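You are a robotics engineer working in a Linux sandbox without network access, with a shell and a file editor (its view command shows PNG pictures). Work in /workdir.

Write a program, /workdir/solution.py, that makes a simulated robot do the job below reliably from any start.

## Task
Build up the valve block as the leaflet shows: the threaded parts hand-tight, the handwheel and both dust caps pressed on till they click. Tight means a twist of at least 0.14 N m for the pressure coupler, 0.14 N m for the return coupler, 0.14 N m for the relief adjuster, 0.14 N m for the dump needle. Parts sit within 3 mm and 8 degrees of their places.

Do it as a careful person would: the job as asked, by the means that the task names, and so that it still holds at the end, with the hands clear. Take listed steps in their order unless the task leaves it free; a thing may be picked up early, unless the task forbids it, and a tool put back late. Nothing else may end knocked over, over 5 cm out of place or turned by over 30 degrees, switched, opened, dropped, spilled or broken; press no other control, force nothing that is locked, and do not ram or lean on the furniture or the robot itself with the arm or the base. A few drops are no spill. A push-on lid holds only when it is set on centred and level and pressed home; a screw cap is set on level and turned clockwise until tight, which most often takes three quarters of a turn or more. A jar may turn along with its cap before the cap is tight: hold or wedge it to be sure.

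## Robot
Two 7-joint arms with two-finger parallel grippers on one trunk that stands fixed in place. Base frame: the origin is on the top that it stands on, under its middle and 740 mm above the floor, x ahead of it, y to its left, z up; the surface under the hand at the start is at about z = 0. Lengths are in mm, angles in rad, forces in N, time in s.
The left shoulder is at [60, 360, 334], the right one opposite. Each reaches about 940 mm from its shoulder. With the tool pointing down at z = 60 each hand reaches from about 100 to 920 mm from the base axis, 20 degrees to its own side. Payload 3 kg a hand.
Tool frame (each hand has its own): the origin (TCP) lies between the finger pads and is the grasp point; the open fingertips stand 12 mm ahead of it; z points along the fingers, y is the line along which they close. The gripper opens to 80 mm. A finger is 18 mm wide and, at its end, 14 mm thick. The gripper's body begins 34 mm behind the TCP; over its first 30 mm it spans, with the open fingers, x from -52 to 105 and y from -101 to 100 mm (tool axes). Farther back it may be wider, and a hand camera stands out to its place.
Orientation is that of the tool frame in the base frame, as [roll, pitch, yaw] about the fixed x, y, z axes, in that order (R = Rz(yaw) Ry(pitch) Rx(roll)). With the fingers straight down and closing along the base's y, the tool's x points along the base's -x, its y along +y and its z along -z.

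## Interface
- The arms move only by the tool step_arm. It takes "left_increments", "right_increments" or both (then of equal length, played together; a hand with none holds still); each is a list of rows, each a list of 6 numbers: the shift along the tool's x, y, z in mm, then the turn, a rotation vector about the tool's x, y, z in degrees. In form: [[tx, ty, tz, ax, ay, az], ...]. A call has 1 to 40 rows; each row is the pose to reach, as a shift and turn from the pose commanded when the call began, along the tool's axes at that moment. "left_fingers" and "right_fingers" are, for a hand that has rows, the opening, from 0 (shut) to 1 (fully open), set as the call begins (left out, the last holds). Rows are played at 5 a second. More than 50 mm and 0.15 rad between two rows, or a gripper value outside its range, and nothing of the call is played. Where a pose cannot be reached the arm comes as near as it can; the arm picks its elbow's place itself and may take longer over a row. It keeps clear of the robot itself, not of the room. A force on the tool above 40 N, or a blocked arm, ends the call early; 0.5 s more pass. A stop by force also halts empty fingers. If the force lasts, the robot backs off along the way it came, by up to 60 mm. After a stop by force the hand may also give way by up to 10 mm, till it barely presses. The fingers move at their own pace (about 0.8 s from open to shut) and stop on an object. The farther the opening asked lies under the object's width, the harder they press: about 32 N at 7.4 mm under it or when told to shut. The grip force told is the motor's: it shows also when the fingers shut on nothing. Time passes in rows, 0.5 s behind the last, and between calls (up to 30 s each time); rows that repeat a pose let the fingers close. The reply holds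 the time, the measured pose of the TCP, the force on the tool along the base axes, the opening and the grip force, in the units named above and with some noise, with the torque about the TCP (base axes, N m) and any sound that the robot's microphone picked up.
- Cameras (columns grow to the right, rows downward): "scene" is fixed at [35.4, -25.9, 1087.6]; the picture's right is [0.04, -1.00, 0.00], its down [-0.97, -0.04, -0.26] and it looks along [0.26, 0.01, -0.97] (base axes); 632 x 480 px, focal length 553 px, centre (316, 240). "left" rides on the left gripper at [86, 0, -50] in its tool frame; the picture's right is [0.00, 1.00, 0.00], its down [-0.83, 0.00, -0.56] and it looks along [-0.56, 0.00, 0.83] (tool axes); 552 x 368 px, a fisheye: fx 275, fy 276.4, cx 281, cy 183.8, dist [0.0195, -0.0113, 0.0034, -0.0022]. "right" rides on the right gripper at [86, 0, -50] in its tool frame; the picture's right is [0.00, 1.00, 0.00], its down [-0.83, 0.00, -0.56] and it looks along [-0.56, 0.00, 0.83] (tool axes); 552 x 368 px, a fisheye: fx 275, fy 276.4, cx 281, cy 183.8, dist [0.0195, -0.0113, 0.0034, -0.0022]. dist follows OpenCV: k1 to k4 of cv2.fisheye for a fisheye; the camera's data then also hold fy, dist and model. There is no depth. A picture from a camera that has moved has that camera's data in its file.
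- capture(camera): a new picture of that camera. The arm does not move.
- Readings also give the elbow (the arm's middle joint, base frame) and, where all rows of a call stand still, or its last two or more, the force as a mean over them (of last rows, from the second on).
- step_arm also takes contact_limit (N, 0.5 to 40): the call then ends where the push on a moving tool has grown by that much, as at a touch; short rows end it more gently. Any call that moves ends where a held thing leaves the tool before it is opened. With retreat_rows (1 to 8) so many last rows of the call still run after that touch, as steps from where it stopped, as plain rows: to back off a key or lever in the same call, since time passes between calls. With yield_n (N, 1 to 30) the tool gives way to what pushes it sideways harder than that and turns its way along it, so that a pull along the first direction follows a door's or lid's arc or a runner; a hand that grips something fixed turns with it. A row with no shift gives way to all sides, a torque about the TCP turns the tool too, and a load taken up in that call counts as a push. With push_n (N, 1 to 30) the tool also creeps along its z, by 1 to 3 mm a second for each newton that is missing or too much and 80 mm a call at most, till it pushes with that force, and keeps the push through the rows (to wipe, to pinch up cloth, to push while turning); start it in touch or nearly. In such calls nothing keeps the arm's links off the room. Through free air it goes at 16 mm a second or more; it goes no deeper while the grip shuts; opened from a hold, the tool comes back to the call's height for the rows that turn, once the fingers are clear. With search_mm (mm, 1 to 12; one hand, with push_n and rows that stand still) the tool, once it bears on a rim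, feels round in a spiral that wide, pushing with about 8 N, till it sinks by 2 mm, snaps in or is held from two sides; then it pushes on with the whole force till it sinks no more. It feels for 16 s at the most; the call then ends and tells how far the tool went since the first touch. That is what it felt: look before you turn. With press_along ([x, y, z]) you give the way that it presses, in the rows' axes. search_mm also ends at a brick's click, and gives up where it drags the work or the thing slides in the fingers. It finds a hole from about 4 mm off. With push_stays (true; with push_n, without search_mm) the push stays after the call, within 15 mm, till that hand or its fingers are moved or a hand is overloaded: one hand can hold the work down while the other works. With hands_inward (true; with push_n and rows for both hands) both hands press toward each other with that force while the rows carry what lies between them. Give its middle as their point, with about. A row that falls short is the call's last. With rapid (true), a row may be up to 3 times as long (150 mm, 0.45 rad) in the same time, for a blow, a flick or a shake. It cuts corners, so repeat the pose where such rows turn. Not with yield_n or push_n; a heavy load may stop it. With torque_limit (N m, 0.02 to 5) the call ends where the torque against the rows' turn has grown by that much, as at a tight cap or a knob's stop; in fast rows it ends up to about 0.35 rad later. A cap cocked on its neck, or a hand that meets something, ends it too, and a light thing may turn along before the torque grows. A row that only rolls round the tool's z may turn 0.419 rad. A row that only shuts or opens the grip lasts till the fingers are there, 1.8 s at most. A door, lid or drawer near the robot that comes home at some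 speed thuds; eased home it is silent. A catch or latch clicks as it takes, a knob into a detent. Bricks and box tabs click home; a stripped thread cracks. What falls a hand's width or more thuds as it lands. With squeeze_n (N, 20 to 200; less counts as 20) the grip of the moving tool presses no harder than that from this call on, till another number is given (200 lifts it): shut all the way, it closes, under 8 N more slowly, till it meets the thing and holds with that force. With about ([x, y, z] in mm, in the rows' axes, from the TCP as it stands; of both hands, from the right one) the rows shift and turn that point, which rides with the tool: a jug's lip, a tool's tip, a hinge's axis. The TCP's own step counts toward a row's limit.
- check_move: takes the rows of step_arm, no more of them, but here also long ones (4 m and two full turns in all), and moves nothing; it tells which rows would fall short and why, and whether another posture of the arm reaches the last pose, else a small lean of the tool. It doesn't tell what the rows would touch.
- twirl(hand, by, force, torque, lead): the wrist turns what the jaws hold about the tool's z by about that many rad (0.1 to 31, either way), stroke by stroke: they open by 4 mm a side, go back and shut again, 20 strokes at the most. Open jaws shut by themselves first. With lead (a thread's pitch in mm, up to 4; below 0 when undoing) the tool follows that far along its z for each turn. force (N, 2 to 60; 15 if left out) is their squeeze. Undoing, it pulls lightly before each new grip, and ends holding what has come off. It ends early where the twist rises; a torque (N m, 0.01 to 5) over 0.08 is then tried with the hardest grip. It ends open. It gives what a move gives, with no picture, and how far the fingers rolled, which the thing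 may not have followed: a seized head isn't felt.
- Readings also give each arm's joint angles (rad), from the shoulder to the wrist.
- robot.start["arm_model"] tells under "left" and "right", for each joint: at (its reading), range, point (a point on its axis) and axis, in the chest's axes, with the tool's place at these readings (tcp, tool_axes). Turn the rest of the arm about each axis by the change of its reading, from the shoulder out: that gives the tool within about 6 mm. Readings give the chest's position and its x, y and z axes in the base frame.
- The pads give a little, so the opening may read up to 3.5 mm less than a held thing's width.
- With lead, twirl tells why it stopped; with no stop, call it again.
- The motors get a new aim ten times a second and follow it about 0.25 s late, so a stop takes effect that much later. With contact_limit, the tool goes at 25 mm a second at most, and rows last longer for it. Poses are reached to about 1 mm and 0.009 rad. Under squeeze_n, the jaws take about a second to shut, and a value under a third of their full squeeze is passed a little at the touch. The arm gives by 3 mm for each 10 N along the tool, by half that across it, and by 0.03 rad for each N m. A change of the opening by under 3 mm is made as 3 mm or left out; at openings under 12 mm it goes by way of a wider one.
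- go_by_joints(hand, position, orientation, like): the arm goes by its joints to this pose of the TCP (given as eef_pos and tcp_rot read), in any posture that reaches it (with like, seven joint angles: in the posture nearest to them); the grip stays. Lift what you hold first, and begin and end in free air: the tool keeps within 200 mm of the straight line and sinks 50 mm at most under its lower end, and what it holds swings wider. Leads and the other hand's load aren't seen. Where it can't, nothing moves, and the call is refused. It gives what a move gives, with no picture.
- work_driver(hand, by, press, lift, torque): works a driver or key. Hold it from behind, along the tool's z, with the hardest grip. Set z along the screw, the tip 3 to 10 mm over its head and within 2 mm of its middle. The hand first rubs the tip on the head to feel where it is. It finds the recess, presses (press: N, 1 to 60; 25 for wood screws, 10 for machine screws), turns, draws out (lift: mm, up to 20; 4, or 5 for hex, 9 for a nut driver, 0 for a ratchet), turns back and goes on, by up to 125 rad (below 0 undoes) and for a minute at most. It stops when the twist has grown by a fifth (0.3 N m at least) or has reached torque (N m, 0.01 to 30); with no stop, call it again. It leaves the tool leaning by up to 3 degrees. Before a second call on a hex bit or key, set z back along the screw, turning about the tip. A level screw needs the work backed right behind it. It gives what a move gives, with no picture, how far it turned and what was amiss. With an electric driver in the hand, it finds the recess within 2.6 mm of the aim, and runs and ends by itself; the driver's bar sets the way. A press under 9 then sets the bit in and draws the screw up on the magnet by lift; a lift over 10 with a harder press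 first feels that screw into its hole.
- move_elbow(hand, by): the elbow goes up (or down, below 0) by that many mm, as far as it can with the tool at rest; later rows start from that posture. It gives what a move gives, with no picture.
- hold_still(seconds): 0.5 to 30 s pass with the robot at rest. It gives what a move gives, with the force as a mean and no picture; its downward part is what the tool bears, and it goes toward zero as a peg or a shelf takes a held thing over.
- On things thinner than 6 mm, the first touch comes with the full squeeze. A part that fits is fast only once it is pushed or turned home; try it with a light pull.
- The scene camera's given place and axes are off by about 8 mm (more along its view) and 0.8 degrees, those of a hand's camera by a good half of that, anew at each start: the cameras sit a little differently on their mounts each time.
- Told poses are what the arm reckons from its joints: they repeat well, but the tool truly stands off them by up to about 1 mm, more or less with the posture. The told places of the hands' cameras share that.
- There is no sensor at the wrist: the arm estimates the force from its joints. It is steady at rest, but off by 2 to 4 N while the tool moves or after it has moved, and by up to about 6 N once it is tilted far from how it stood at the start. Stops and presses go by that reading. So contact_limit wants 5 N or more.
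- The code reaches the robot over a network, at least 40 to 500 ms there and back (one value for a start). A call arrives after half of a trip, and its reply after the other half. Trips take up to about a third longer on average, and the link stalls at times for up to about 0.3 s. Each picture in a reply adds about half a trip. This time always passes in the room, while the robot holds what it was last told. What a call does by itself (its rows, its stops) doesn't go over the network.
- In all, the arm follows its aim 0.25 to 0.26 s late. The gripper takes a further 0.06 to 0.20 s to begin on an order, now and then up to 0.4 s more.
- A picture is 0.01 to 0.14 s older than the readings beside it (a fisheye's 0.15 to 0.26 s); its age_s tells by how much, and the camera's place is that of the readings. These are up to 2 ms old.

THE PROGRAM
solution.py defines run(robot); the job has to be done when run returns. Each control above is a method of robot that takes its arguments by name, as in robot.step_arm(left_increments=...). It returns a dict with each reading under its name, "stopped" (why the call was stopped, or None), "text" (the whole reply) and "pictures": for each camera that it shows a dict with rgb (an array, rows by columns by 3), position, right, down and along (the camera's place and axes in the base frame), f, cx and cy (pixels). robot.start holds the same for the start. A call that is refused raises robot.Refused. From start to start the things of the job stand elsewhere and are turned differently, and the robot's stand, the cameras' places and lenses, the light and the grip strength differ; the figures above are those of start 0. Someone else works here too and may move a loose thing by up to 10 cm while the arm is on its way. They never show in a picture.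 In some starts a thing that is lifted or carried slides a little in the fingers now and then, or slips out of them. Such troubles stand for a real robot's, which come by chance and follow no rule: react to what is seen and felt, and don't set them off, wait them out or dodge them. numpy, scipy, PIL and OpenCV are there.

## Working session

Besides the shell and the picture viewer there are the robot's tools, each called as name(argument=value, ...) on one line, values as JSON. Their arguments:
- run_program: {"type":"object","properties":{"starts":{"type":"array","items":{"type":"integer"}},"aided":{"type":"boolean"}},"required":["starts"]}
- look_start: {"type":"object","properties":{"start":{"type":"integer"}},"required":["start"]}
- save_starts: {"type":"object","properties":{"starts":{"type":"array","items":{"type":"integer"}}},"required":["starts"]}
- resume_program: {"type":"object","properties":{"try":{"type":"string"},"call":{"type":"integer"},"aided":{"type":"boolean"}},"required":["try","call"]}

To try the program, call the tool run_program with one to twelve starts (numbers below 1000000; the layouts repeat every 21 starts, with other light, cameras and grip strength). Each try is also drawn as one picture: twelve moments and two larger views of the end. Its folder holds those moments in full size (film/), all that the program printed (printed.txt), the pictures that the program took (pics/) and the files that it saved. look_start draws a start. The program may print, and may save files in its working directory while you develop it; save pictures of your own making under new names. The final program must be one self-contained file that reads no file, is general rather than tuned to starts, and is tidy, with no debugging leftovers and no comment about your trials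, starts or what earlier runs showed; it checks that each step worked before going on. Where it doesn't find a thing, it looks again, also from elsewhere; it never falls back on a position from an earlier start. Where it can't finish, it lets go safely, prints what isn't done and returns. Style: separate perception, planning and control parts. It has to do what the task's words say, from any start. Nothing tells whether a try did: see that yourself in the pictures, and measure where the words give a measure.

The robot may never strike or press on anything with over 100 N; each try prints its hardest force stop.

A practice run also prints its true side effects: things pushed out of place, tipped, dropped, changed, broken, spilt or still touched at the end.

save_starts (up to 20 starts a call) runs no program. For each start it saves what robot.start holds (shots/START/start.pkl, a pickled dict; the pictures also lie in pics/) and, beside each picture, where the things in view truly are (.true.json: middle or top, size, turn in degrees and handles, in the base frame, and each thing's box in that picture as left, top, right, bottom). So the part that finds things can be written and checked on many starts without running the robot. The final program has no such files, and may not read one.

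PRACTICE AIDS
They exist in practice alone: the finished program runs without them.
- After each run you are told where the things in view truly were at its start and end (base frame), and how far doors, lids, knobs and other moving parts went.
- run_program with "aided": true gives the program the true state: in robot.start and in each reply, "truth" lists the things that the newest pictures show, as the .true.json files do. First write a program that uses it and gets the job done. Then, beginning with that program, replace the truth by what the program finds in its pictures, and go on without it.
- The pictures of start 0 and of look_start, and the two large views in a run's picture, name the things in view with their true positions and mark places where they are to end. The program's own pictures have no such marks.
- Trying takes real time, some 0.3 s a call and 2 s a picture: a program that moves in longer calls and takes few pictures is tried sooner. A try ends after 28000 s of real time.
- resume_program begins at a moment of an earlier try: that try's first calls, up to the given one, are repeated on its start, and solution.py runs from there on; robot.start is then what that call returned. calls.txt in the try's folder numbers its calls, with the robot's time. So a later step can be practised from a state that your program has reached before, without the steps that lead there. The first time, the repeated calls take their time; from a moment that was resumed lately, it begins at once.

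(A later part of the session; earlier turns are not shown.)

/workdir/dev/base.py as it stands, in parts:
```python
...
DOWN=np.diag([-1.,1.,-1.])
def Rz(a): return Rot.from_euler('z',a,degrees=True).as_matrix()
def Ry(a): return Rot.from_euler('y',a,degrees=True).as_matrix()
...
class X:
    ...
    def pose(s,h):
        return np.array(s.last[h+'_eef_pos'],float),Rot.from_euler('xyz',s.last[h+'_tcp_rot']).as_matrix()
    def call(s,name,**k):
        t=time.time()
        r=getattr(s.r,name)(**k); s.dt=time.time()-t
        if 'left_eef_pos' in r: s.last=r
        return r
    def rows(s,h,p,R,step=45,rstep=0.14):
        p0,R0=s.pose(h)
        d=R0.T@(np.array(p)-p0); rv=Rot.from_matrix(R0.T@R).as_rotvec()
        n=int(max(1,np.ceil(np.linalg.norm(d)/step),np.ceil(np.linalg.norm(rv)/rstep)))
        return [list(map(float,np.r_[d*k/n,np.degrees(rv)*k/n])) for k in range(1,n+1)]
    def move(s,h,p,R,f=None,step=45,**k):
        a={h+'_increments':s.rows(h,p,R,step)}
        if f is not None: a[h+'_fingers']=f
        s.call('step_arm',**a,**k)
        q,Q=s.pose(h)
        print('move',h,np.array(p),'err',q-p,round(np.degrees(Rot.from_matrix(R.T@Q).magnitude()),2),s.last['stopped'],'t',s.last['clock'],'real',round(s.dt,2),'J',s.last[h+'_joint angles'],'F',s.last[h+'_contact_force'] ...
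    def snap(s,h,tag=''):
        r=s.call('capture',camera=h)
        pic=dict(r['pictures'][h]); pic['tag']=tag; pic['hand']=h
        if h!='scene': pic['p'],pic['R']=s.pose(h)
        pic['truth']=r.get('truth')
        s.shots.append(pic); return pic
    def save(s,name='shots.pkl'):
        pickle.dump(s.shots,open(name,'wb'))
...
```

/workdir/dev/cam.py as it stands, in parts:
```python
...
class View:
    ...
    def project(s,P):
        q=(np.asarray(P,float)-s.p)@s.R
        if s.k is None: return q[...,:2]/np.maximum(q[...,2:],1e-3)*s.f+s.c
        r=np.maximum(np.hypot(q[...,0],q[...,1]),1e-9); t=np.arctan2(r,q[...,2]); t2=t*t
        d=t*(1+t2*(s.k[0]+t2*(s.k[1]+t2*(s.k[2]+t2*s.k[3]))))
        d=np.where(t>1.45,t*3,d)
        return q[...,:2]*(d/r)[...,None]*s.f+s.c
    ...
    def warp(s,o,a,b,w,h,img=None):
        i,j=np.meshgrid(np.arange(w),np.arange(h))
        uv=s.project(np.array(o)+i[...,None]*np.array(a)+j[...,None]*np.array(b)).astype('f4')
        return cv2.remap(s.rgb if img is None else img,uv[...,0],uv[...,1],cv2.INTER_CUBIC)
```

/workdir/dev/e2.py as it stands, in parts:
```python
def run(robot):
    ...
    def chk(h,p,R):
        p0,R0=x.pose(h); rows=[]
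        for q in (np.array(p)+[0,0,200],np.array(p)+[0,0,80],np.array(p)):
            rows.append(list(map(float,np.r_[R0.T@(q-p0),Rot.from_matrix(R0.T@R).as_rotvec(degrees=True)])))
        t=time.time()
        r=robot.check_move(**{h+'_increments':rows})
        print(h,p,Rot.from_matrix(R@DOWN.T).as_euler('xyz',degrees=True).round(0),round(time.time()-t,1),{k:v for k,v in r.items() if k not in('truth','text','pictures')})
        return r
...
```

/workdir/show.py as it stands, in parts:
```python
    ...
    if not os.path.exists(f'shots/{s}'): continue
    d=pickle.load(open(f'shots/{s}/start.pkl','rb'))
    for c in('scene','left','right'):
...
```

run_program(starts=[0], aided=true)

```text
start 0: the program ran to its end; ended at 5 s after 26 calls; force stops 0; side effects: none; picture: runs/005_start0/film.png
truly, at the start (base frame, mm): check poppet middle [424.0, 314.0, 21.0], turned -2.0 degrees; check spring middle [391.0, 259.0, 16.0], turned 79.0 degrees; check poppet middle [437.0, 181.0, 21.0], turned 113.0 degrees; check spring middle [161.0, -33.0, 16.0], turned -72.0 degrees; relief poppet middle [190.0, 76.0, 21.0], turned 13.0 degrees; relief spring middle [235.0, -189.0, 26.0], turned 8.0 degrees; pressure coupler middle [331.0, -434.0, 33.0], turned -158.0 degrees; return coupler middle [362.0, -494.0, 28.0], turned 168.0 degrees; relief adjuster middle [212.0, -446.0, 19.0], turned 11.0 degrees; dump needle middle [480.0, -335.0, 28.0], turned -171.0 degrees; pressure dust cap middle [146.0, -213.0, 9.0], turned 122.0 degrees; return dust cap middle [400.0, -244.0, 12.0], turned -155.0 degrees; dump handwheel middle [269.0, 311.0, 9.0], turned -121.0 degrees; leaflet middle [577.0, -69.0, 133.0], turned -103.0 degrees; poppet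 board middle [290.0, 155.0, 10.0], turned -90.0 degrees; coupler board middle [290.0, -315.0, 12.0], turned -90.0 degrees
truly, at the end (base frame, mm): check poppet middle [424.0, 314.0, 21.0], turned -2.0 degrees; check spring middle [391.0, 259.0, 16.0], turned 79.0 degrees; check poppet middle [437.0, 181.0, 21.0], turned 113.0 degrees; check spring middle [161.0, -33.0, 16.0], turned -72.0 degrees; relief poppet middle [190.0, 76.0, 21.0], turned 13.0 degrees; relief spring middle [235.0, -189.0, 26.0], turned 8.0 degrees; pressure coupler middle [331.0, -434.0, 33.0], turned -158.0 degrees; return coupler middle [362.0, -494.0, 28.0], turned 168.0 degrees; relief adjuster middle [212.0, -446.0, 19.0], turned 11.0 degrees; dump needle middle [480.0, -335.0, 28.0], turned -171.0 degrees; pressure dust cap middle [146.0, -213.0, 9.0], turned 122.0 degrees; return dust cap middle [400.0, -244.0, 12.0], turned -155.0 degrees; dump handwheel middle [269.0, 311.0, 9.0], turned -121.0 degrees; leaflet middle [577.0, -69.0, 133.0], turned -103.0 degrees; poppet board middle [290.0, 155.0, 10.0], turned -90.0 degrees
ad; no clear posture reaches the last pose from here)"}
right [21, -98, 14] [ 0.  0. 90.] 0.1 {'stopped': None, 'every row is in reach': ''}
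right [16, -504, 14] [  0.   0. -90.] 0.4 {'stopped': None, 'right hand would fall short': "row 1, 2, 3 (row 1: the arm would meet the robot's body; short by 278.0 mm and 0.803 rad; no clear posture reaches the last pose from here)"}
right [16, -504, 14] [0. 0. 0.] 0.3 {'stopped': None, 'right hand would fall short': "row 1, 2, 3 (row 1: the arm would meet the robot's body; short by 275.0 mm and 0.0 rad; no clear posture reaches the last pose from here)"}
right [16, -504, 14] [ 0.  0. 90.] 0.2 {'stopped': None, 'right hand would fall short': 'row 1, 2, 3 (row 1: joint 2, 4 at its end (1 is at the shoulder); short by 258.0 mm and 0.716 rad; no clear posture reaches the last pose from here; it does with the tool turned by [0.0, 0.262, 0.0] rad about the base axes)'}
move right [ 450 -650  350] err [0.7 1.2 0.5] 0.15 None t 4.1 real 1.05 J [-0.223, -0.215, -0.393, 2.243, -0.093, 1.1, -0.565] F [3.1, 0.1, -1.5] 80.0
left [159, -421, 14] [  0.   0. -90.] 0.5 {'stopped': None, 'left hand would fall short': 'row 1, 2, 3 (row 1: the arm would meet the other arm; short by 146.0 mm and 0.297 rad; no clear posture reaches the last pose from here)'}
left [159, -421, 14] [  0.   0. -45.] 0.5 {'stopped': None, 'left hand would fall short': 'row 1, 2, 3 (row 1: the arm would meet the other arm; short by 119.0 mm and 0.122 rad; no clear posture reaches the last pose from here)'}
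left [159, -421, 14] [0. 0. 0.] 0.5 {'stopped': None, 'left hand would fall short': 'row 1, 2, 3 (row 1: the arm would meet the other arm; short by 131.0 mm and 0.0 rad; no clear posture reaches the last pose from here)'}
left [159, -421, 14] [ 0.  0. 45.] 0.5 {'stopped': None, 'left hand would fall short': 'row 1, 2, 3 (row 1: the arm would meet the other arm; short by 151.0 mm and 0.14 rad; no clear posture reaches the last pose from here)'}
left [146, -213, 14] [  0.   0. -90.] 0.5 {'stopped': None, 'left hand would fall short': 'row 1, 2, 3 (row 1: the arm would meet the other arm; short by 26.0 mm and 0.07 rad; another posture of the arm reaches the last pose)'}
left [146, -213, 14] [0. 0. 0.] 0.4 {'stopped': None, 'left hand would fall short': 'row 1, 2, 3 (row 1: the arm would meet the other arm; short by 19.0 mm and 0.0 rad; no clear posture reaches the last pose from here; it does with the tool turned by [-0.524, 0.0, 0.0] rad about the base axes)'}
```

```bash
cd /workdir; cat $(ls -d runs/* | tail -1)/printed.txt | cut -c1-700
```

```text
right [300, -80, 100] [0. 0. 0.] 0.1 {'stopped': None, 'every row is in reach': ''}
every row is in reach
right [159, -421, 14] [  0.   0. -90.] 0.3 {'stopped': None, 'right hand would fall short': "row 1, 2, 3 (row 1: the arm would meet the robot's body; short by 143.0 mm and 0.576 rad; no clear posture reaches the last pose from here)"}
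right [159, -421, 14] [  0.   0. -45.] 0.2 {'stopped': None, 'right hand would fall short': 'row 1, 2, 3 (row 1: joint 2, 4 at its end (1 is at the shoulder); short by 125.0 mm and 0.244 rad; no clear posture reaches the last pose from here)'}
right [159, -421, 14] [0. 0. 0.] 0.3 {'stopped': None, 'right hand would fall short': "row 1, 2, 3 (row 1: the arm would meet the robot's body; short by 141.0 mm and 0.0 rad; no clear posture reaches the last pose from here)"}
right [159, -421, 14] [ 0.  0. 45.] 0.2 {'stopped': None, 'right hand would fall short': "row 1, 2, 3 (row 1: the arm would meet the robot's body; short by 141.0 mm and 0.279 rad; no clear posture reaches the last pose from here)"}
right [159, -421, 14] [ 0.  0. 90.] 0.2 {'stopped': None, 'right hand would fall short': 'row 1, 2, 3 (row 1: joint 2, 4 at its end (1 is at the shoulder); short by 126.0 mm and 0.506 rad; no clear posture reaches the last pose from here)'}
right [159, -421, 14] [  0.   0. 135.] 0.3 {'stopped': None, 'right hand would fall short': "row 1, 2, 3 (row 1: the arm would meet the robot's body; short by 139.0 mm and 0.82 rad; no clear posture reaches the last pose from here)"}
right [212, -446, 25] [  0.   0. -90.] 0.3 {'stopped': None, 'right hand would fall short': "row 1, 2, 3 (row 1: the arm would meet the robot's body; short by 95.0 mm and 0.419 rad; no clear posture reaches the last pose from here; it does with the tool turned by [0.0, 0.262, 0.0] rad about the base axes)"}
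right [212, -446, 25] [0. 0. 0.] 0.3 {'stopped': None, 'right hand would fall short': "row 1, 2, 3 (row 1: the arm would meet the robot's body; short by 87.0 mm and 0.0 rad; no clear posture reaches the last pose from here; it does with the tool turned by [0.0, 0.262, 0.0] rad about the base axes)"}
right [212, -446, 25] [ 0.  0. 90.] 0.3 {'stopped': None, 'right hand would fall short': "row 1, 2, 3 (row 1: the arm would meet the robot's body; short by 77.0 mm and 0.332 rad; no clear posture reaches the last pose from here; it does with the tool turned by [0.0, 0.262, 0.0] rad about the base axes)"}
right [88, 3, 14] [  0.   0. -90.] 0.3 {'stopped': None, 'right hand would fall short': "row 1, 2, 3 (row 1: the arm would meet the robot's body; short by 47.0 mm and 0.14 rad; no clear posture reaches the last pose from here)"}
right [88, 3, 14] [0. 0. 0.] 0.4 {'stopped': None, 'right hand would fall short': "row 2, 3 (row 2: the arm would meet the robot's body; short by 118.0 mm and 0.0 rad; no clear posture reaches the last pose from here; it does with the tool turned by [0.0, 0.524, 0.0] rad about the base axes)"}
right [88, 3, 14] [ 0.  0. 90.] 0.5 {'stopped': None, 'right hand would fall short': "row 2, 3 (row 2: the arm would meet the robot's body; short by 104.0 mm and 0.0 rad; no clear posture reaches the last pose from here)"}
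right [21, -98, 14] [  0.   0. -90.] 0.3 {'stopped': None, 'right hand would fall short': 'row 1, 2, 3 (row 1: joint 2, 4, 7 at its end (1 is at the shoulder); short by 50.0 mm and 0.14 rad; no clear posture reaches the last pose from here; it does with the tool turned by [0.0, 0.524, 0.0] rad about the base axes)'}
right [21, -98, 14] [0. 0. 0.] 0.4 {'stopped': None, 'right hand would fall short': "row 2, 3 (row 2: the arm would meet the robot's body; short by 31.0 mm and 0.0 rad; no clear posture reaches the last pose from here)"}
right [21, -98, 14] [ 0.  0. 90.] 0.1 {'stopped': None, 'every row is in reach': ''}
right [16, -504, 14] [  0.   0. -90.] 0.4 {'stopped': None, 'right hand would fall short': "row 1, 2, 3 (row 1: the arm would meet the robot's body; short by 278.0 mm and 0.803 rad; no clear posture reaches the last pose from here)"}
right [16, -504, 14] [0. 0. 0.] 0.3 {'stopped': None, 'right hand would fall short': "row 1, 2, 3 (row 1: the arm would meet the robot's body; short by 275.0 mm and 0.0 rad; no clear posture reaches the last pose from here)"}
right [16, -504, 14] [ 0.  0. 90.] 0.2 {'stopped': None, 'right hand would fall short': 'row 1, 2, 3 (row 1: joint 2, 4 at its end (1 is at the shoulder); short by 258.0 mm and 0.716 rad; no clear posture reaches the last pose from here; it does with the tool turned by [0.0, 0.262, 0.0] rad about the base axes)'}
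move right [ 450 -650  350] err [0.7 1.2 0.5] 0.15 None t 4.1 real 1.05 J [-0.223, -0.215, -0.393, 2.243, -0.093, 1.1, -0.565] F [3.1, 0.1, -1.5] 80.0
left [159, -421, 14] [  0.   0. -90.] 0.5 {'stopped': None, 'left hand would fall short': 'row 1, 2, 3 (row 1: the arm would meet the other arm; short by 146.0 mm and 0.297 rad; no clear posture reaches the last pose from here)'}
left [159, -421, 14] [  0.   0. -45.] 0.5 {'stopped': None, 'left hand would fall short': 'row 1, 2, 3 (row 1: the arm would meet the other arm; short by 119.0 mm and 0.122 rad; no clear posture reaches the last pose from here)'}
left [159, -421, 14] [0. 0. 0.] 0.5 {'stopped': None, 'left hand would fall short': 'row 1, 2, 3 (row 1: the arm would meet the other arm; short by 131.0 mm and 0.0 rad; no clear posture reaches the last pose from here)'}
left [159, -421, 14] [ 0.  0. 45.] 0.5 {'stopped': None, 'left hand would fall short': 'row 1, 2, 3 (row 1: the arm would meet the other arm; short by 151.0 mm and 0.14 rad; no clear posture reaches the last pose from here)'}
left [146, -213, 14] [  0.   0. -90.] 0.5 {'stopped': None, 'left hand would fall short': 'row 1, 2, 3 (row 1: the arm would meet the other arm; short by 26.0 mm and 0.07 rad; another posture of the arm reaches the last pose)'}
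left [146, -213, 14] [0. 0. 0.] 0.4 {'stopped': None, 'left hand would fall short': 'row 1, 2, 3 (row 1: the arm would meet the other arm; short by 19.0 mm and 0.0 rad; no clear posture reaches the last pose from here; it does with the tool turned by [-0.524, 0.0, 0.0] rad about the base axes)'}
```

```bash
cd /workdir; python3 - <<'E'
import sys; sys.path.insert(0,'dev')
from cam import *
import pickle
def grid(im,x0,y0,s):
    im=np.ascontiguousarray(im[...,::-1])
    for x in range(-500,500,50):
        j=int((x0-x)/s); cv2.line(im,(0,j),(im.shape[1],j),(0,255,255),1); cv2.putText(im,str(x),(0,j),0,0.4,(0,0,255))
    for y in range(-700,700,50):
        i=int((y0-y)/s); cv2.line(im,(i,0),(i,im.shape[0]),(0,255,255),1); cv2.putText(im,str(y),(i,12),0,0.4,(0,0,255))
    return im
out=[]
for s in (0,10):
    v=View(pickle.load(open(f'shots/{s}/start.pkl','rb'))['pictures']['scene'])
    out.append(grid(v.warp([200,150,0],[0,-.7,0],[-.7,0,0],950,480),200,150,.7))
a=np.hstack(out)
b=np.hstack([cv2.resize(cv2.imread(f'shots/{s}/pics/000_scene.png')[y:y+280,x:x+316],(633,560),interpolation=cv2.INTER_CUBIC) for s,x,y in((9,80,130),(12,120,130),(4,0,200))])
cv2.imwrite('v/a.png',np.vstack([a[:,:1899],b]))
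E
```

```text
(no output)
```

View /workdir/v/a.png

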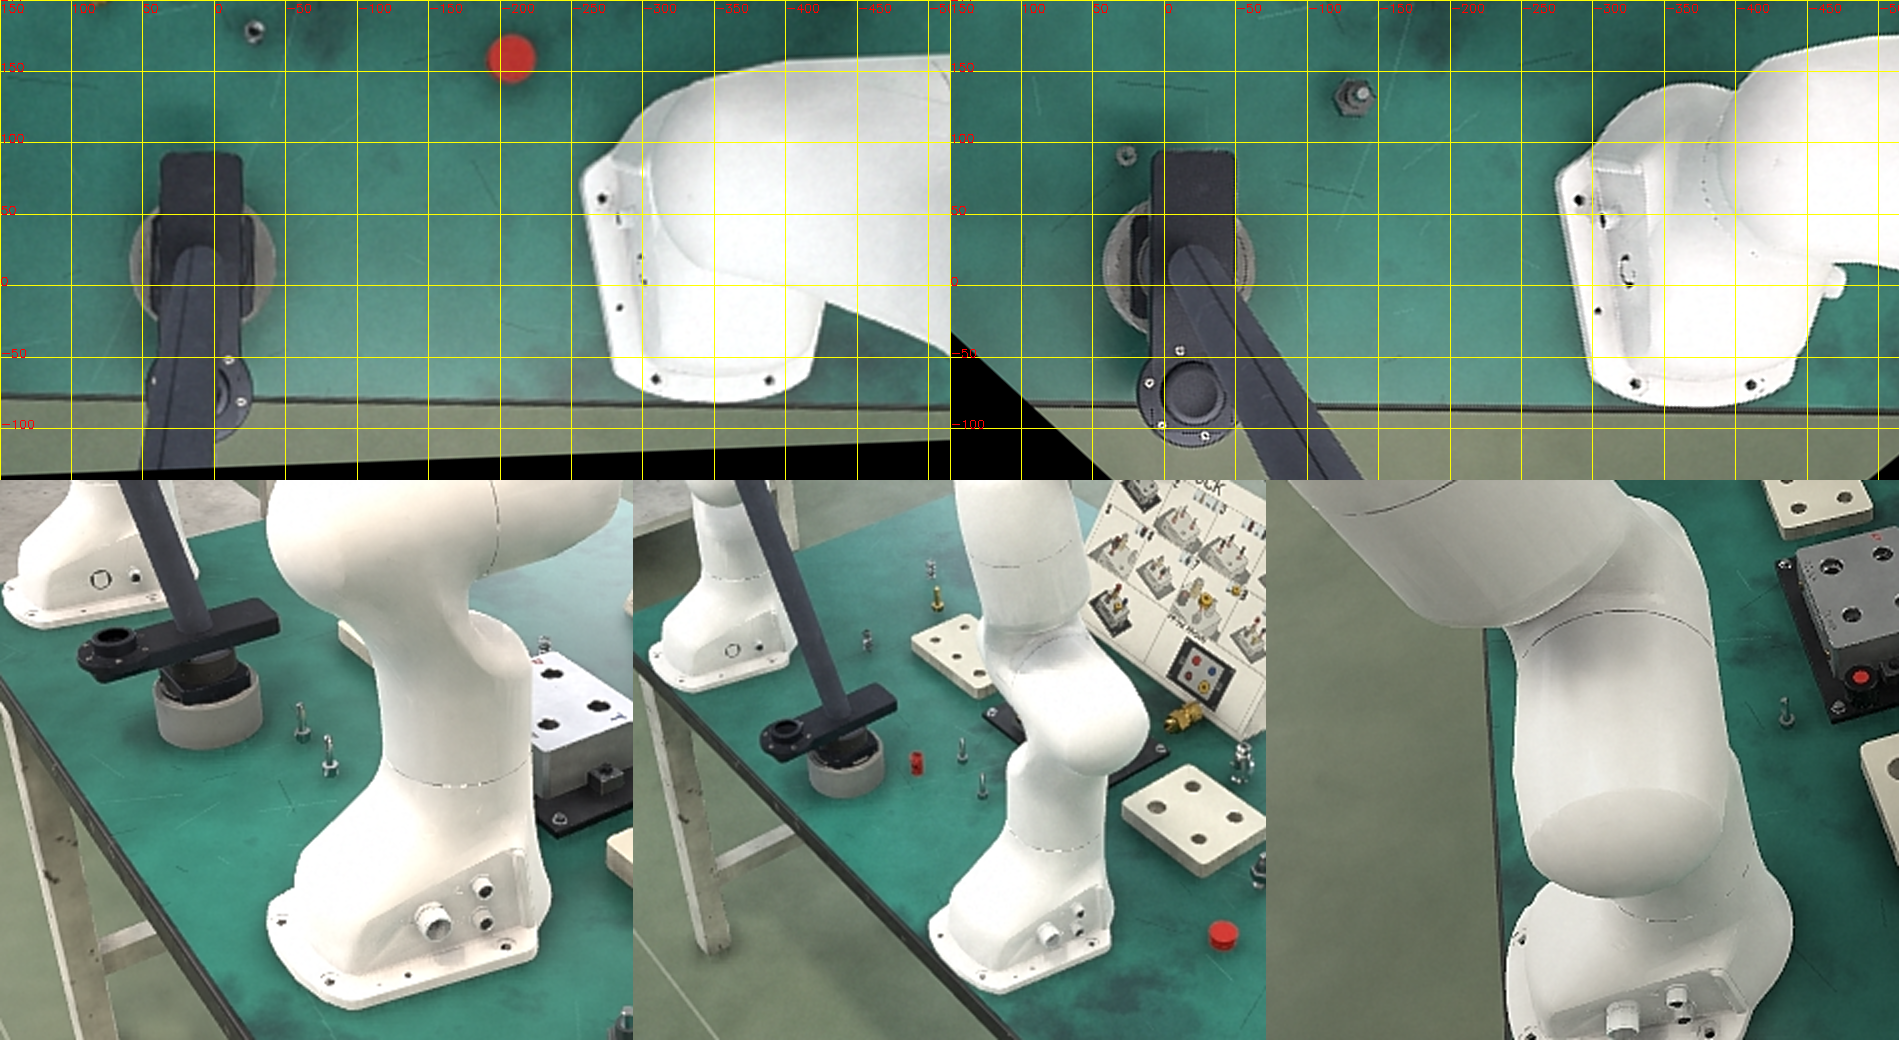

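```bash
cd /workdir; python3 - <<'E'
import sys; sys.path.insert(0,'dev')
from cam import *
import pickle
from scipy.optimize import least_squares
V={s:View(pickle.load(open(f'shots/{s}/start.pkl','rb'))['pictures']['scene']) for s in (0,9,10,12)}
def crop(x,y,ox,x0,y0): return np.array([x0+(x-ox)/2,y0+(y-480)/2])
def top(s,i,j,ox): return V[s].project([200-j*.7,150-(i-ox)*.7,0])
obs={'front right top':[(9,crop(279,617,0,80,130)),(12,crop(896,697,633,120,130)),(0,top(0,243,155,0)),(10,top(10,1235,152,950))],
'front left top':[(9,crop(258,598,0,80,130)),(12,crop(878,684,633,120,130)),(0,top(0,161,155,0)),(10,top(10,1152,152,950))],
'ring':[(9,crop(113,637,0,80,130)),(12,crop(786,728,633,120,130)),(10,top(10,1195,395,950))],
'pole foot':[(9,crop(194,622,0,80,130)),(12,crop(836,711,633,120,130)),(0,top(0,197,268,0)),(10,top(10,1194,268,950))],
'foot top':[(9,crop(208,695,0,80,130)),(12,crop(846,754,633,120,130)),(0,top(0,203,262,0)),(10,top(10,1178,268,950))],
}
for k,o in obs.items():
    r=least_squares(lambda P:np.concatenate([V[i].project(P)-u for i,u in o]),[0,0,50]); print(k,r.x.round(0),r.fun.round(1))
E
cat > dev/e3.py <<'E'
import re
def run(robot):
    x=X(robot)
    def line(h,a,b,R,tag):
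        p0,R0=x.pose(h); rows=[]; a=np.array(a,float); b=np.array(b,float)
        pts=[a+(b-a)*k/39 for k in range(40)]
        for q in pts:
            rows.append(list(map(float,np.r_[R0.T@(q-p0),Rot.from_matrix(R0.T@R).as_rotvec(degrees=True)])))
        r=robot.check_move(**{h+'_increments':rows})
        m=re.search(r'\(row (\d+): ([^;]*);',r['text'])
        print(tag,a,b,'->',(pts[int(m.group(1))-1],m.group(2)) if m else r['text'])
    x.move('right',[400,-300,300],DOWN); x.move('right',[300,-100,250],DOWN)
    for yaw in (0,90,150):
        for z in (14,50,100,150,250): line('right',[195,0,z],[39,0,z],Rz(yaw)@DOWN,f'yaw{yaw}')
    for z in (30,50,70,90,110,130,150,200,250): line('right',[156,0,z],[0,0,z],Ry(60)@DOWN,f'pitch60')
    for p in (15,30,45): line('right',[156,0,z*0+16],[0,0,16],Ry(p)@DOWN,f'pitch{p}')
    for z in (14,100): line('right',[20,-156,z],[20,0,z],Rz(90)@DOWN,f'side')
    for z in (14,100): line('right',[20,-156,z],[20,0,z],Rz(90)@Ry(-20)@DOWN,f'side-20')
    for p in (15,30,45,60):
        for z in (16,60): line('right',[294,-360,z],[60,-360,z],Ry(p)@DOWN,f'base pitch{p}')
    x.call('step_arm',right_increments=[[0]*6]*4,right_fingers=0.4)
    for z in (14,): line('right',[195,0,z],[39,0,z],Rz(90)@DOWN,f'narrow yaw90')
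    for z in (30,110): line('right',[156,0,z],[0,0,z],Ry(60)@DOWN,f'narrow pitch60')
    for h,p,R in (('right',[400,-400,300],DOWN),('right',[200,-360,30],Ry(30)@DOWN),('right',[400,-400,300],Rz(90)@DOWN),('right',[400,-390,300],Rz(90)@DOWN)):
        q=np.array(x.last[h+'_joint angles']); t=x.last['clock']
        try:
            x.call('go_by_joints',hand=h,position=p,orientation=list(Rot.from_matrix(R).as_euler('xyz')))
            print(x.last['clock']-t,x.dt,q,np.array(x.last[h+'_joint angles']),x.pose(h)[0],x.last['stopped'],[k for k in x.last if k not in robot.start])
        except robot.Refused as e: print('refused',e)
E
cat dev/base.py dev/e3.py > solution.py
```

```text
front right top [ 85. -27. 115.] [-0.8 -1.2 -0.4  1.3  3.5  0.3 -2.6  1.1]
front left top [ 86.  24. 112.] [-1.1  0.  -2.1 -0.3  3.8 -0.1 -2.6  0.4]
ring [-67.  -4. 126.] [-0.  -0.9 -0.6  1.5 -0.3 -0.3]
pole foot [ 12.   1. 117.] [ 0.1 -0.6  0.3 -0.4  4.3  1.7 -3.3  1.9]
foot top [15. -0. 39.] [-1.  -1.1 -1.   1.2  3.8  1.2 -3.5  0.2]
```

run_program(starts=[2], aided=true)

```text
start 2: the program ran to its end; ended at 25 s after 49 calls; force stops 0; side effects: none; picture: runs/006_start2/film.png
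truly, at the start (base frame, mm): check poppet middle [161.0, 189.0, 21.0], turned 149.0 degrees; check spring middle [382.0, 403.0, 16.0], turned 43.0 degrees; check poppet middle [174.0, 70.0, 21.0], turned -49.0 degrees; check spring middle [278.0, 505.0, 16.0], turned -15.0 degrees; relief poppet middle [326.0, 480.0, 21.0], turned -1.0 degrees; relief spring middle [381.0, 312.0, 16.0], turned -68.0 degrees; pressure coupler middle [328.0, -244.0, 33.0], turned -69.0 degrees; return coupler middle [228.0, -323.0, 28.0], turned -61.0 degrees; relief adjuster middle [394.0, 217.0, 19.0], turned 38.0 degrees; dump needle middle [108.0, -59.0, 28.0], turned -46.0 degrees; pressure dust cap middle [506.0, -195.0, 9.0], turned 37.0 degrees; return dust cap middle [140.0, -165.0, 12.0], turned -93.0 degrees; dump handwheel middle [438.0, 460.0, 9.0], turned 48.0 degrees; leaflet middle [546.0, 96.0, 133.0], turned -88.0 degrees; coupler board middle [290.0, -115.0, 12.0], turned -90.0 degrees; poppet board middle [290.0, 355.0, 10.0], turned -90.0 degrees
truly, at the end (base frame, mm): check poppet middle [161.0, 189.0, 21.0], turned 149.0 degrees; check spring middle [382.0, 403.0, 16.0], turned 43.0 degrees; check poppet middle [174.0, 70.0, 21.0], turned -49.0 degrees; check spring middle [278.0, 505.0, 16.0], turned -15.0 degrees; relief poppet middle [326.0, 480.0, 21.0], turned -1.0 degrees; relief spring middle [381.0, 312.0, 16.0], turned -68.0 degrees; pressure coupler middle [328.0, -244.0, 33.0], turned -69.0 degrees; return coupler middle [228.0, -323.0, 28.0], turned -61.0 degrees; relief adjuster middle [394.0, 217.0, 19.0], turned 38.0 degrees; dump needle middle [108.0, -59.0, 28.0], turned -46.0 degrees; pressure dust cap middle [506.0, -195.0, 9.0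], turned 37.0 degrees; return dust cap middle [140.0, -165.0, 12.0], turned -93.0 degrees; dump handwheel middle [438.0, 460.0, 9.0], turned 48.0 degrees; poppet board middle [290.0, 355.0, 10.0], turned -90.0 degrees; coupler board middle [290.0, -115.0, 12.0], turned -90.0 degrees
et the robot's body")
pitch45 [156.   0.  16.] [ 0.  0. 16.] -> (array([44.,  0., 16.]), "the arm would meet the robot's body")
side [  20. -156.   14.] [20.  0. 14.] -> (array([  20., -156.,   14.]), 'joint 4 at its end (1 is at the shoulder)')
side [  20. -156.  100.] [ 20.   0. 100.] -> (array([  20., -156.,  100.]), 'joint 2, 4 at its end (1 is at the shoulder)')
side-20 [  20. -156.   14.] [20.  0. 14.] -> (array([  20., -156.,   14.]), 'joint 2, 4 at its end (1 is at the shoulder)')
side-20 [  20. -156.  100.] [ 20.   0. 100.] -> (array([  20., -156.,  100.]), 'joint 2, 4 at its end (1 is at the shoulder)')
base pitch15 [ 294. -360.   16.] [  60. -360.   16.] -> (array([ 246., -360.,   16.]), "the arm would meet the robot's body")
base pitch15 [ 294. -360.   60.] [  60. -360.   60.] -> (array([ 252., -360.,   60.]), 'joint 4 at its end (1 is at the shoulder)')
base pitch30 [ 294. -360.   16.] [  60. -360.   16.] -> (array([ 216., -360.,   16.]), "the arm would meet the robot's body")
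base pitch30 [ 294. -360.   60.] [  60. -360.   60.] -> (array([ 216., -360.,   60.]), "the arm would meet the robot's body")
base pitch45 [ 294. -360.   16.] [  60. -360.   16.] -> (array([ 186., -360.,   16.]), "the arm would meet the robot's body")
base pitch45 [ 294. -360.   60.] [  60. -360.   60.] -> (array([ 174., -360.,   60.]), 'joint 4 at its end (1 is at the shoulder)')
base pitch60 [ 294. -360.   16.] [  60. -360.   16.] -> (array([ 162., -360.,   16.]), "the arm would meet the robot's body")
base pitch60 [ 294. -360.   60.] [  60. -360.   60.] -> (array([ 162., -360.,   60.]), "the arm would meet the robot's body")
narrow yaw90 [195.   0.  14.] [39.  0. 14.] -> (array([139.,   0.,  14.]), "the arm would meet the robot's body")
narrow pitch60 [156.   0.  30.] [ 0.  0. 30.] -> (array([64.,  0., 30.]), "the arm would meet the robot's body")
narrow pitch60 [156.   0. 110.] [  0.   0. 110.] -> (array([ 28.,   0., 110.]), "the arm would meet the robot's body")
2.900000000000002 0.720590353012085 [ 0.65 -0.5   0.19  2.79  0.12  0.84  0.73] [ 0.26 -0.66 -0.37  2.74 -0.26  1.04  0.1 ] [ 399.4 -400.6  300.3] None []
refused it found no way there; nothing moved
2.799999999999997 1.1319947242736816 [ 0.26 -0.66 -0.37  2.74 -0.26  1.04  0.1 ] [ 0.96 -1.08 -0.95  2.68 -0.82  1.37 -1.  ] [ 400.  -399.8  300.3] None []
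1.1000000000000014 0.3870384693145752 [ 0.96 -1.08 -0.95  2.68 -0.82  1.37 -1.  ] [ 0.96 -1.06 -0.94  2.68 -0.8   1.35 -0.98] [ 400.  -390.   299.9] None []
```

```bash
cd /workdir; cat $(ls -d runs/* | tail -1)/printed.txt | cut -c1-300
```

```text
move right [ 400 -300  300] err [-0.3  0.4 -0.2] 0.09 None t 2.2 real 0.88 J [0.375, -0.616, -0.197, 2.735, -0.131, 1.018, 0.283] F [1.8, -0.1, 3.4] 80.1
move right [ 300 -100  250] err [ 0.5 -0.9 -0.1] 0.25 None t 4.2 real 0.8 J [0.642, -0.496, 0.192, 2.787, 0.117, 0.846, 0.737] F [1.7, -1.8, 3.6] 80.1
yaw0 [195.   0.  14.] [39.  0. 14.] -> (array([139.,   0.,  14.]), "the arm would meet the robot's body")
yaw0 [195.   0.  50.] [39.  0. 50.] -> (array([119.,   0.,  50.]), "the arm would meet the robot's body")
yaw0 [195.   0. 100.] [ 39.   0. 100.] -> (array([111.,   0., 100.]), "the arm would meet the robot's body")
yaw0 [195.   0. 150.] [ 39.   0. 150.] -> (array([ 99.,   0., 150.]), "the arm would meet the robot's body")
yaw0 [195.   0. 250.] [ 39.   0. 250.] -> (array([ 75.,   0., 250.]), "the arm would meet the robot's body")
yaw90 [195.   0.  14.] [39.  0. 14.] -> (array([139.,   0.,  14.]), "the arm would meet the robot's body")
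yaw90 [195.   0.  50.] [39.  0. 50.] -> (array([127.,   0.,  50.]), "the arm would meet the robot's body")
yaw90 [195.   0. 100.] [ 39.   0. 100.] -> (array([107.,   0., 100.]), "the arm would meet the robot's body")
yaw90 [195.   0. 150.] [ 39.   0. 150.] -> (array([ 95.,   0., 150.]), "the arm would meet the robot's body")
yaw90 [195.   0. 250.] [ 39.   0. 250.] -> (array([ 71.,   0., 250.]), "the arm would meet the robot's body")
yaw150 [195.   0.  14.] [39.  0. 14.] -> (array([79.,  0., 14.]), "the arm would meet the robot's body")
yaw150 [195.   0.  50.] [39.  0. 50.] -> (array([71.,  0., 50.]), "the arm would meet the robot's body")
yaw150 [195.   0. 100.] [ 39.   0. 100.] -> (array([ 55.,   0., 100.]), "the arm would meet the robot's body")
yaw150 [195.   0. 150.] [ 39.   0. 150.] -> (array([ 43.,   0., 150.]), "the arm would meet the robot's body")
yaw150 [195.   0. 250.] [ 39.   0. 250.] -> every row is in reach
pitch60 [156.   0.  30.] [ 0.  0. 30.] -> (array([48.,  0., 30.]), "the arm would meet the robot's body")
pitch60 [156.   0.  50.] [ 0.  0. 50.] -> (array([44.,  0., 50.]), "the arm would meet the robot's body")
pitch60 [156.   0.  70.] [ 0.  0. 70.] -> (array([ 4.,  0., 70.]), "the arm would meet the robot's body")
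pitch60 [156.   0.  90.] [ 0.  0. 90.] -> (array([ 0.,  0., 90.]), "the arm would meet the robot's body")
pitch60 [156.   0. 110.] [  0.   0. 110.] -> every row is in reach
pitch60 [156.   0. 130.] [  0.   0. 130.] -> every row is in reach
pitch60 [156.   0. 150.] [  0.   0. 150.] -> every row is in reach
pitch60 [156.   0. 200.] [  0.   0. 200.] -> every row is in reach
pitch60 [156.   0. 250.] [  0.   0. 250.] -> every row is in reach
pitch15 [156.   0.  16.] [ 0.  0. 16.] -> (array([108.,   0.,  16.]), "the arm would meet the robot's body")
pitch30 [156.   0.  16.] [ 0.  0. 16.] -> (array([72.,  0., 16.]), "the arm would meet the robot's body")
pitch45 [156.   0.  16.] [ 0.  0. 16.] -> (array([44.,  0., 16.]), "the arm would meet the robot's body")
side [  20. -156.   14.] [20.  0. 14.] -> (array([  20., -156.,   14.]), 'joint 4 at its end (1 is at the shoulder)')
side [  20. -156.  100.] [ 20.   0. 100.] -> (array([  20., -156.,  100.]), 'joint 2, 4 at its end (1 is at the shoulder)')
side-20 [  20. -156.   14.] [20.  0. 14.] -> (array([  20., -156.,   14.]), 'joint 2, 4 at its end (1 is at the shoulder)')
side-20 [  20. -156.  100.] [ 20.   0. 100.] -> (array([  20., -156.,  100.]), 'joint 2, 4 at its end (1 is at the shoulder)')
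base pitch15 [ 294. -360.   16.] [  60. -360.   16.] -> (array([ 246., -360.,   16.]), "the arm would meet the robot's body")
base pitch15 [ 294. -360.   60.] [  60. -360.   60.] -> (array([ 252., -360.,   60.]), 'joint 4 at its end (1 is at the shoulder)')
base pitch30 [ 294. -360.   16.] [  60. -360.   16.] -> (array([ 216., -360.,   16.]), "the arm would meet the robot's body")
base pitch30 [ 294. -360.   60.] [  60. -360.   60.] -> (array([ 216., -360.,   60.]), "the arm would meet the robot's body")
base pitch45 [ 294. -360.   16.] [  60. -360.   16.] -> (array([ 186., -360.,   16.]), "the arm would meet the robot's body")
base pitch45 [ 294. -360.   60.] [  60. -360.   60.] -> (array([ 174., -360.,   60.]), 'joint 4 at its end (1 is at the shoulder)')
base pitch60 [ 294. -360.   16.] [  60. -360.   16.] -> (array([ 162., -360.,   16.]), "the arm would meet the robot's body")
base pitch60 [ 294. -360.   60.] [  60. -360.   60.] -> (array([ 162., -360.,   60.]), "the arm would meet the robot's body")
narrow yaw90 [195.   0.  14.] [39.  0. 14.] -> (array([139.,   0.,  14.]), "the arm would meet the robot's body")
narrow pitch60 [156.   0.  30.] [ 0.  0. 30.] -> (array([64.,  0., 30.]), "the arm would meet the robot's body")
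narrow pitch60 [156.   0. 110.] [  0.   0. 110.] -> (array([ 28.,   0., 110.]), "the arm would meet the robot's body")
2.900000000000002 0.720590353012085 [ 0.65 -0.5   0.19  2.79  0.12  0.84  0.73] [ 0.26 -0.66 -0.37  2.74 -0.26  1.04  0.1 ] [ 399.4 -400.6  300.3] None []
refused it found no way there; nothing moved
2.799999999999997 1.1319947242736816 [ 0.26 -0.66 -0.37  2.74 -0.26  1.04  0.1 ] [ 0.96 -1.08 -0.95  2.68 -0.82  1.37 -1.  ] [ 400.  -399.8  300.3] None []
1.1000000000000014 0.3870384693145752 [ 0.96 -1.08 -0.95  2.68 -0.82  1.37 -1.  ] [ 0.96 -1.06 -0.94  2.68 -0.8   1.35 -0.98] [ 400.  -390.   299.9] None []
```

```bash
cd /workdir; cat > dev/e4.py <<'E'
def run(robot):
    x=X(robot)
    def still(): x.call('hold_still',seconds=0.6)
    x.move('left',[330,200,260],Rz(0)@DOWN)
    x.move('right',[330,-150,260],DOWN)
    x.move('right',[310,-50,260],Rz(90)@Ry(-56)@DOWN); still(); p=x.snap('right'); p['other']=x.pose('left'); p['q']=x.last['left_joint angles']
    x.move('left',[330,150,260],Rz(-90)@DOWN); still(); p=x.snap('right'); p['other']=x.pose('left'); p['q']=x.last['left_joint angles']
    x.move('left',[330,150,260],Rz(70)@DOWN); still(); p=x.snap('right'); p['other']=x.pose('left'); p['q']=x.last['left_joint angles']
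    x.move('right',[330,-150,260],DOWN)
    x.move('left',[330,300,300],DOWN)
    x.move('right',[200,-120,200],Rz(130)@Ry(-20)@DOWN); still(); x.snap('right')
    x.move('right',[230,-20,160],Rz(170)@Ry(-20)@DOWN); still(); x.snap('right')
    x.move('right',[60,-100,160],Rz(100)@Ry(-10)@DOWN); still(); x.snap('right')
    x.save()
E
cat dev/base.py dev/e4.py > solution.py
```

```text
(no output)
```

run_program(starts=[0], aided=true)

```text
start 0: the program ran to its end; ended at 37 s after 22 calls; force stops 0; side effects: none; picture: runs/007_start0/film.png
truly, at the start (base frame, mm): check poppet middle [424.0, 314.0, 21.0], turned -2.0 degrees; check spring middle [391.0, 259.0, 16.0], turned 79.0 degrees; check poppet middle [437.0, 181.0, 21.0], turned 113.0 degrees; check spring middle [161.0, -33.0, 16.0], turned -72.0 degrees; relief poppet middle [190.0, 76.0, 21.0], turned 13.0 degrees; relief spring middle [235.0, -189.0, 26.0], turned 8.0 degrees; pressure coupler middle [331.0, -434.0, 33.0], turned -158.0 degrees; return coupler middle [362.0, -494.0, 28.0], turned 168.0 degrees; relief adjuster middle [212.0, -446.0, 19.0], turned 11.0 degrees; dump needle middle [480.0, -335.0, 28.0], turned -171.0 degrees; pressure dust cap middle [146.0, -213.0, 9.0], turned 122.0 degrees; return dust cap middle [400.0, -244.0, 12.0], turned -155.0 degrees; dump handwheel middle [269.0, 311.0, 9.0], turned -121.0 degrees; leaflet middle [577.0, -69.0, 133.0], turned -103.0 degrees; poppet board middle [290.0, 155.0, 10.0], turned -90.0 degrees; coupler board middle [290.0, -315.0, 12.0], turned -90.0 degrees
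truly, at the end (base frame, mm): check poppet middle [424.0, 314.0, 21.0], turned -2.0 degrees; check spring middle [391.0, 259.0, 16.0], turned 79.0 degrees; check poppet middle [437.0, 181.0, 21.0], turned 113.0 degrees; check spring middle [161.0, -33.0, 16.0], turned -72.0 degrees; relief poppet middle [190.0, 76.0, 21.0], turned 13.0 degrees; relief spring middle [235.0, -189.0, 26.0], turned 8.0 degrees; pressure coupler middle [331.0, -434.0, 33.0], turned -158.0 degrees; return coupler middle [362.0, -494.0, 28.0], turned 168.0 degrees; relief adjuster middle [212.0, -446.0, 19.0], turned 11.0 degrees; dump needle middle [480.0, -335.0, 28.0], turned -171.0 degrees; pressure dust cap middle [146.0, -213.0, 9.0], turned 122.0 degrees; return dust cap middle [400.0, -244.0, 12.0], turned -155.0 degrees; dump handwheel middle [269.0, 311.0, 9.0], turned -121.0 degrees; poppet board middle [290.0, 155.0, 10.0], turned -90.0 degrees; coupler board middle [290.0, -315.0, 12.0], turned -90.0 degrees
move left [330 200 260] err [-0.1 -0.2  0.6] 0.04 None t 2.5 real 1.16 J [0.354, -0.675, 0.197, 2.882, 0.154, 0.932, 0.417] F [-0.8, -0.6, 1.0] 80.0
move right [ 330 -150  260] err [-0.2  0.1  0.3] 0.27 None t 4.3 real 0.81 J [0.309, -0.586, 0.374, 2.801, 0.253, 0.909, 0.466] F [0.9, 0.3, -0.6] 80.0
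move right [310 -50 260] err [0.  0.4 0. ] 0.44 None t 7.5 real 1.42 J [1.794, -0.925, -1.079, 3.007, 0.731, -0.07, -1.681] F [2.7, 1.1, 1.0] 80.0
move left [330 150 260] err [-0.5  0.8 -0.3] 0.42 None t 11.8 real 1.4 J [0.709, -0.557, -0.049, 2.813, -0.037, 0.883, -0.89] F [-0.4, -1.1, 1.1] 80.0
move left [330 150 260] err [0.  0.6 0.1] 0.51 None t 18.3 real 2.07 J [0.188, -0.611, 0.492, 2.791, 0.342, 0.941, 1.614] F [0.6, -2.3, 1.1] 80.0
move right [ 330 -150  260] err [-0.2  0.1  1. ] 0.28 None t 22.7 real 1.14 J [0.216, -0.607, 0.466, 2.794, 0.326, 0.932, 0.412] F [0.1, 0.9, -1.3] 80.0
move left [330 300 300] err [-1.8 -0.2 -0.9] 0.48 None t 25.1 real 1.02 J [0.271, -0.904, -0.054, 2.915, -0.04, 1.124, 0.255] F [0.1, -0.1, 0.1] 80.0
move right [ 200 -120  200] err [-0.2 -0.4 -0.2] 0.31 None t 29.1 real 1.81 J [0.206, -0.899, 0.805, 3.032, 1.096, 1.143, -2.14] F [1.7, 0.3, 0.3] 80.0
move right [230 -20 160] err [-0.2  0.3 -0.1] 0.26 None t 31.9 real 0.67 J [-0.108, -0.218, 1.141, 2.656, 0.719, 0.862, -2.515] F [1.0, 0.2, -1.2] 80.0
move right [  60 -100  160] err [48.  23.2  1.1] 19.69 None t 35.6 real 0.98 J [0.328, -1.426, 1.367, 3.033, 1.567, 1.492, -1.67] F [1.3, 0.4, -1.1] 80.0
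```

```bash
cd /workdir; python3 - <<'E'
import sys,glob; sys.path.insert(0,'dev')
from cam import *
import pickle
S=pickle.load(open(sorted(glob.glob('runs/*'))[-1]+'/shots.pkl','rb'))
out=[]
for s in S[:3]:
    v=View(s); p,R=s['other']
    k=0 if abs(R[0,0])>abs(R[0,1]) else 1
    a=R[:,k]; sc=0.55
    im=np.ascontiguousarray(v.warp(p-170*a-260*R[:,2],a*sc,R[:,2]*sc,618,530)[...,::-1])
    for t in range(-150,170,50):
        i=int((t+170)/sc); cv2.line(im,(i,0),(i,530),(0,255,255),1); cv2.putText(im,'xy'[k]+str(t),(i,12),0,0.4,(0,0,255))
    for t in range(-250,30,50):
        i=int((t+260)/sc); cv2.line(im,(0,i),(618,i),(0,255,255),1); cv2.putText(im,str(t),(0,i),0,0.4,(0,0,255))
    out.append(im)
b=np.hstack([cv2.resize(s['rgb'][::-1,::-1,::-1],(618,412)) for s in S[3:6]])
cv2.imwrite('v/a.png',np.vstack([np.hstack(out),b]))
E
```

```text
(no output)
```

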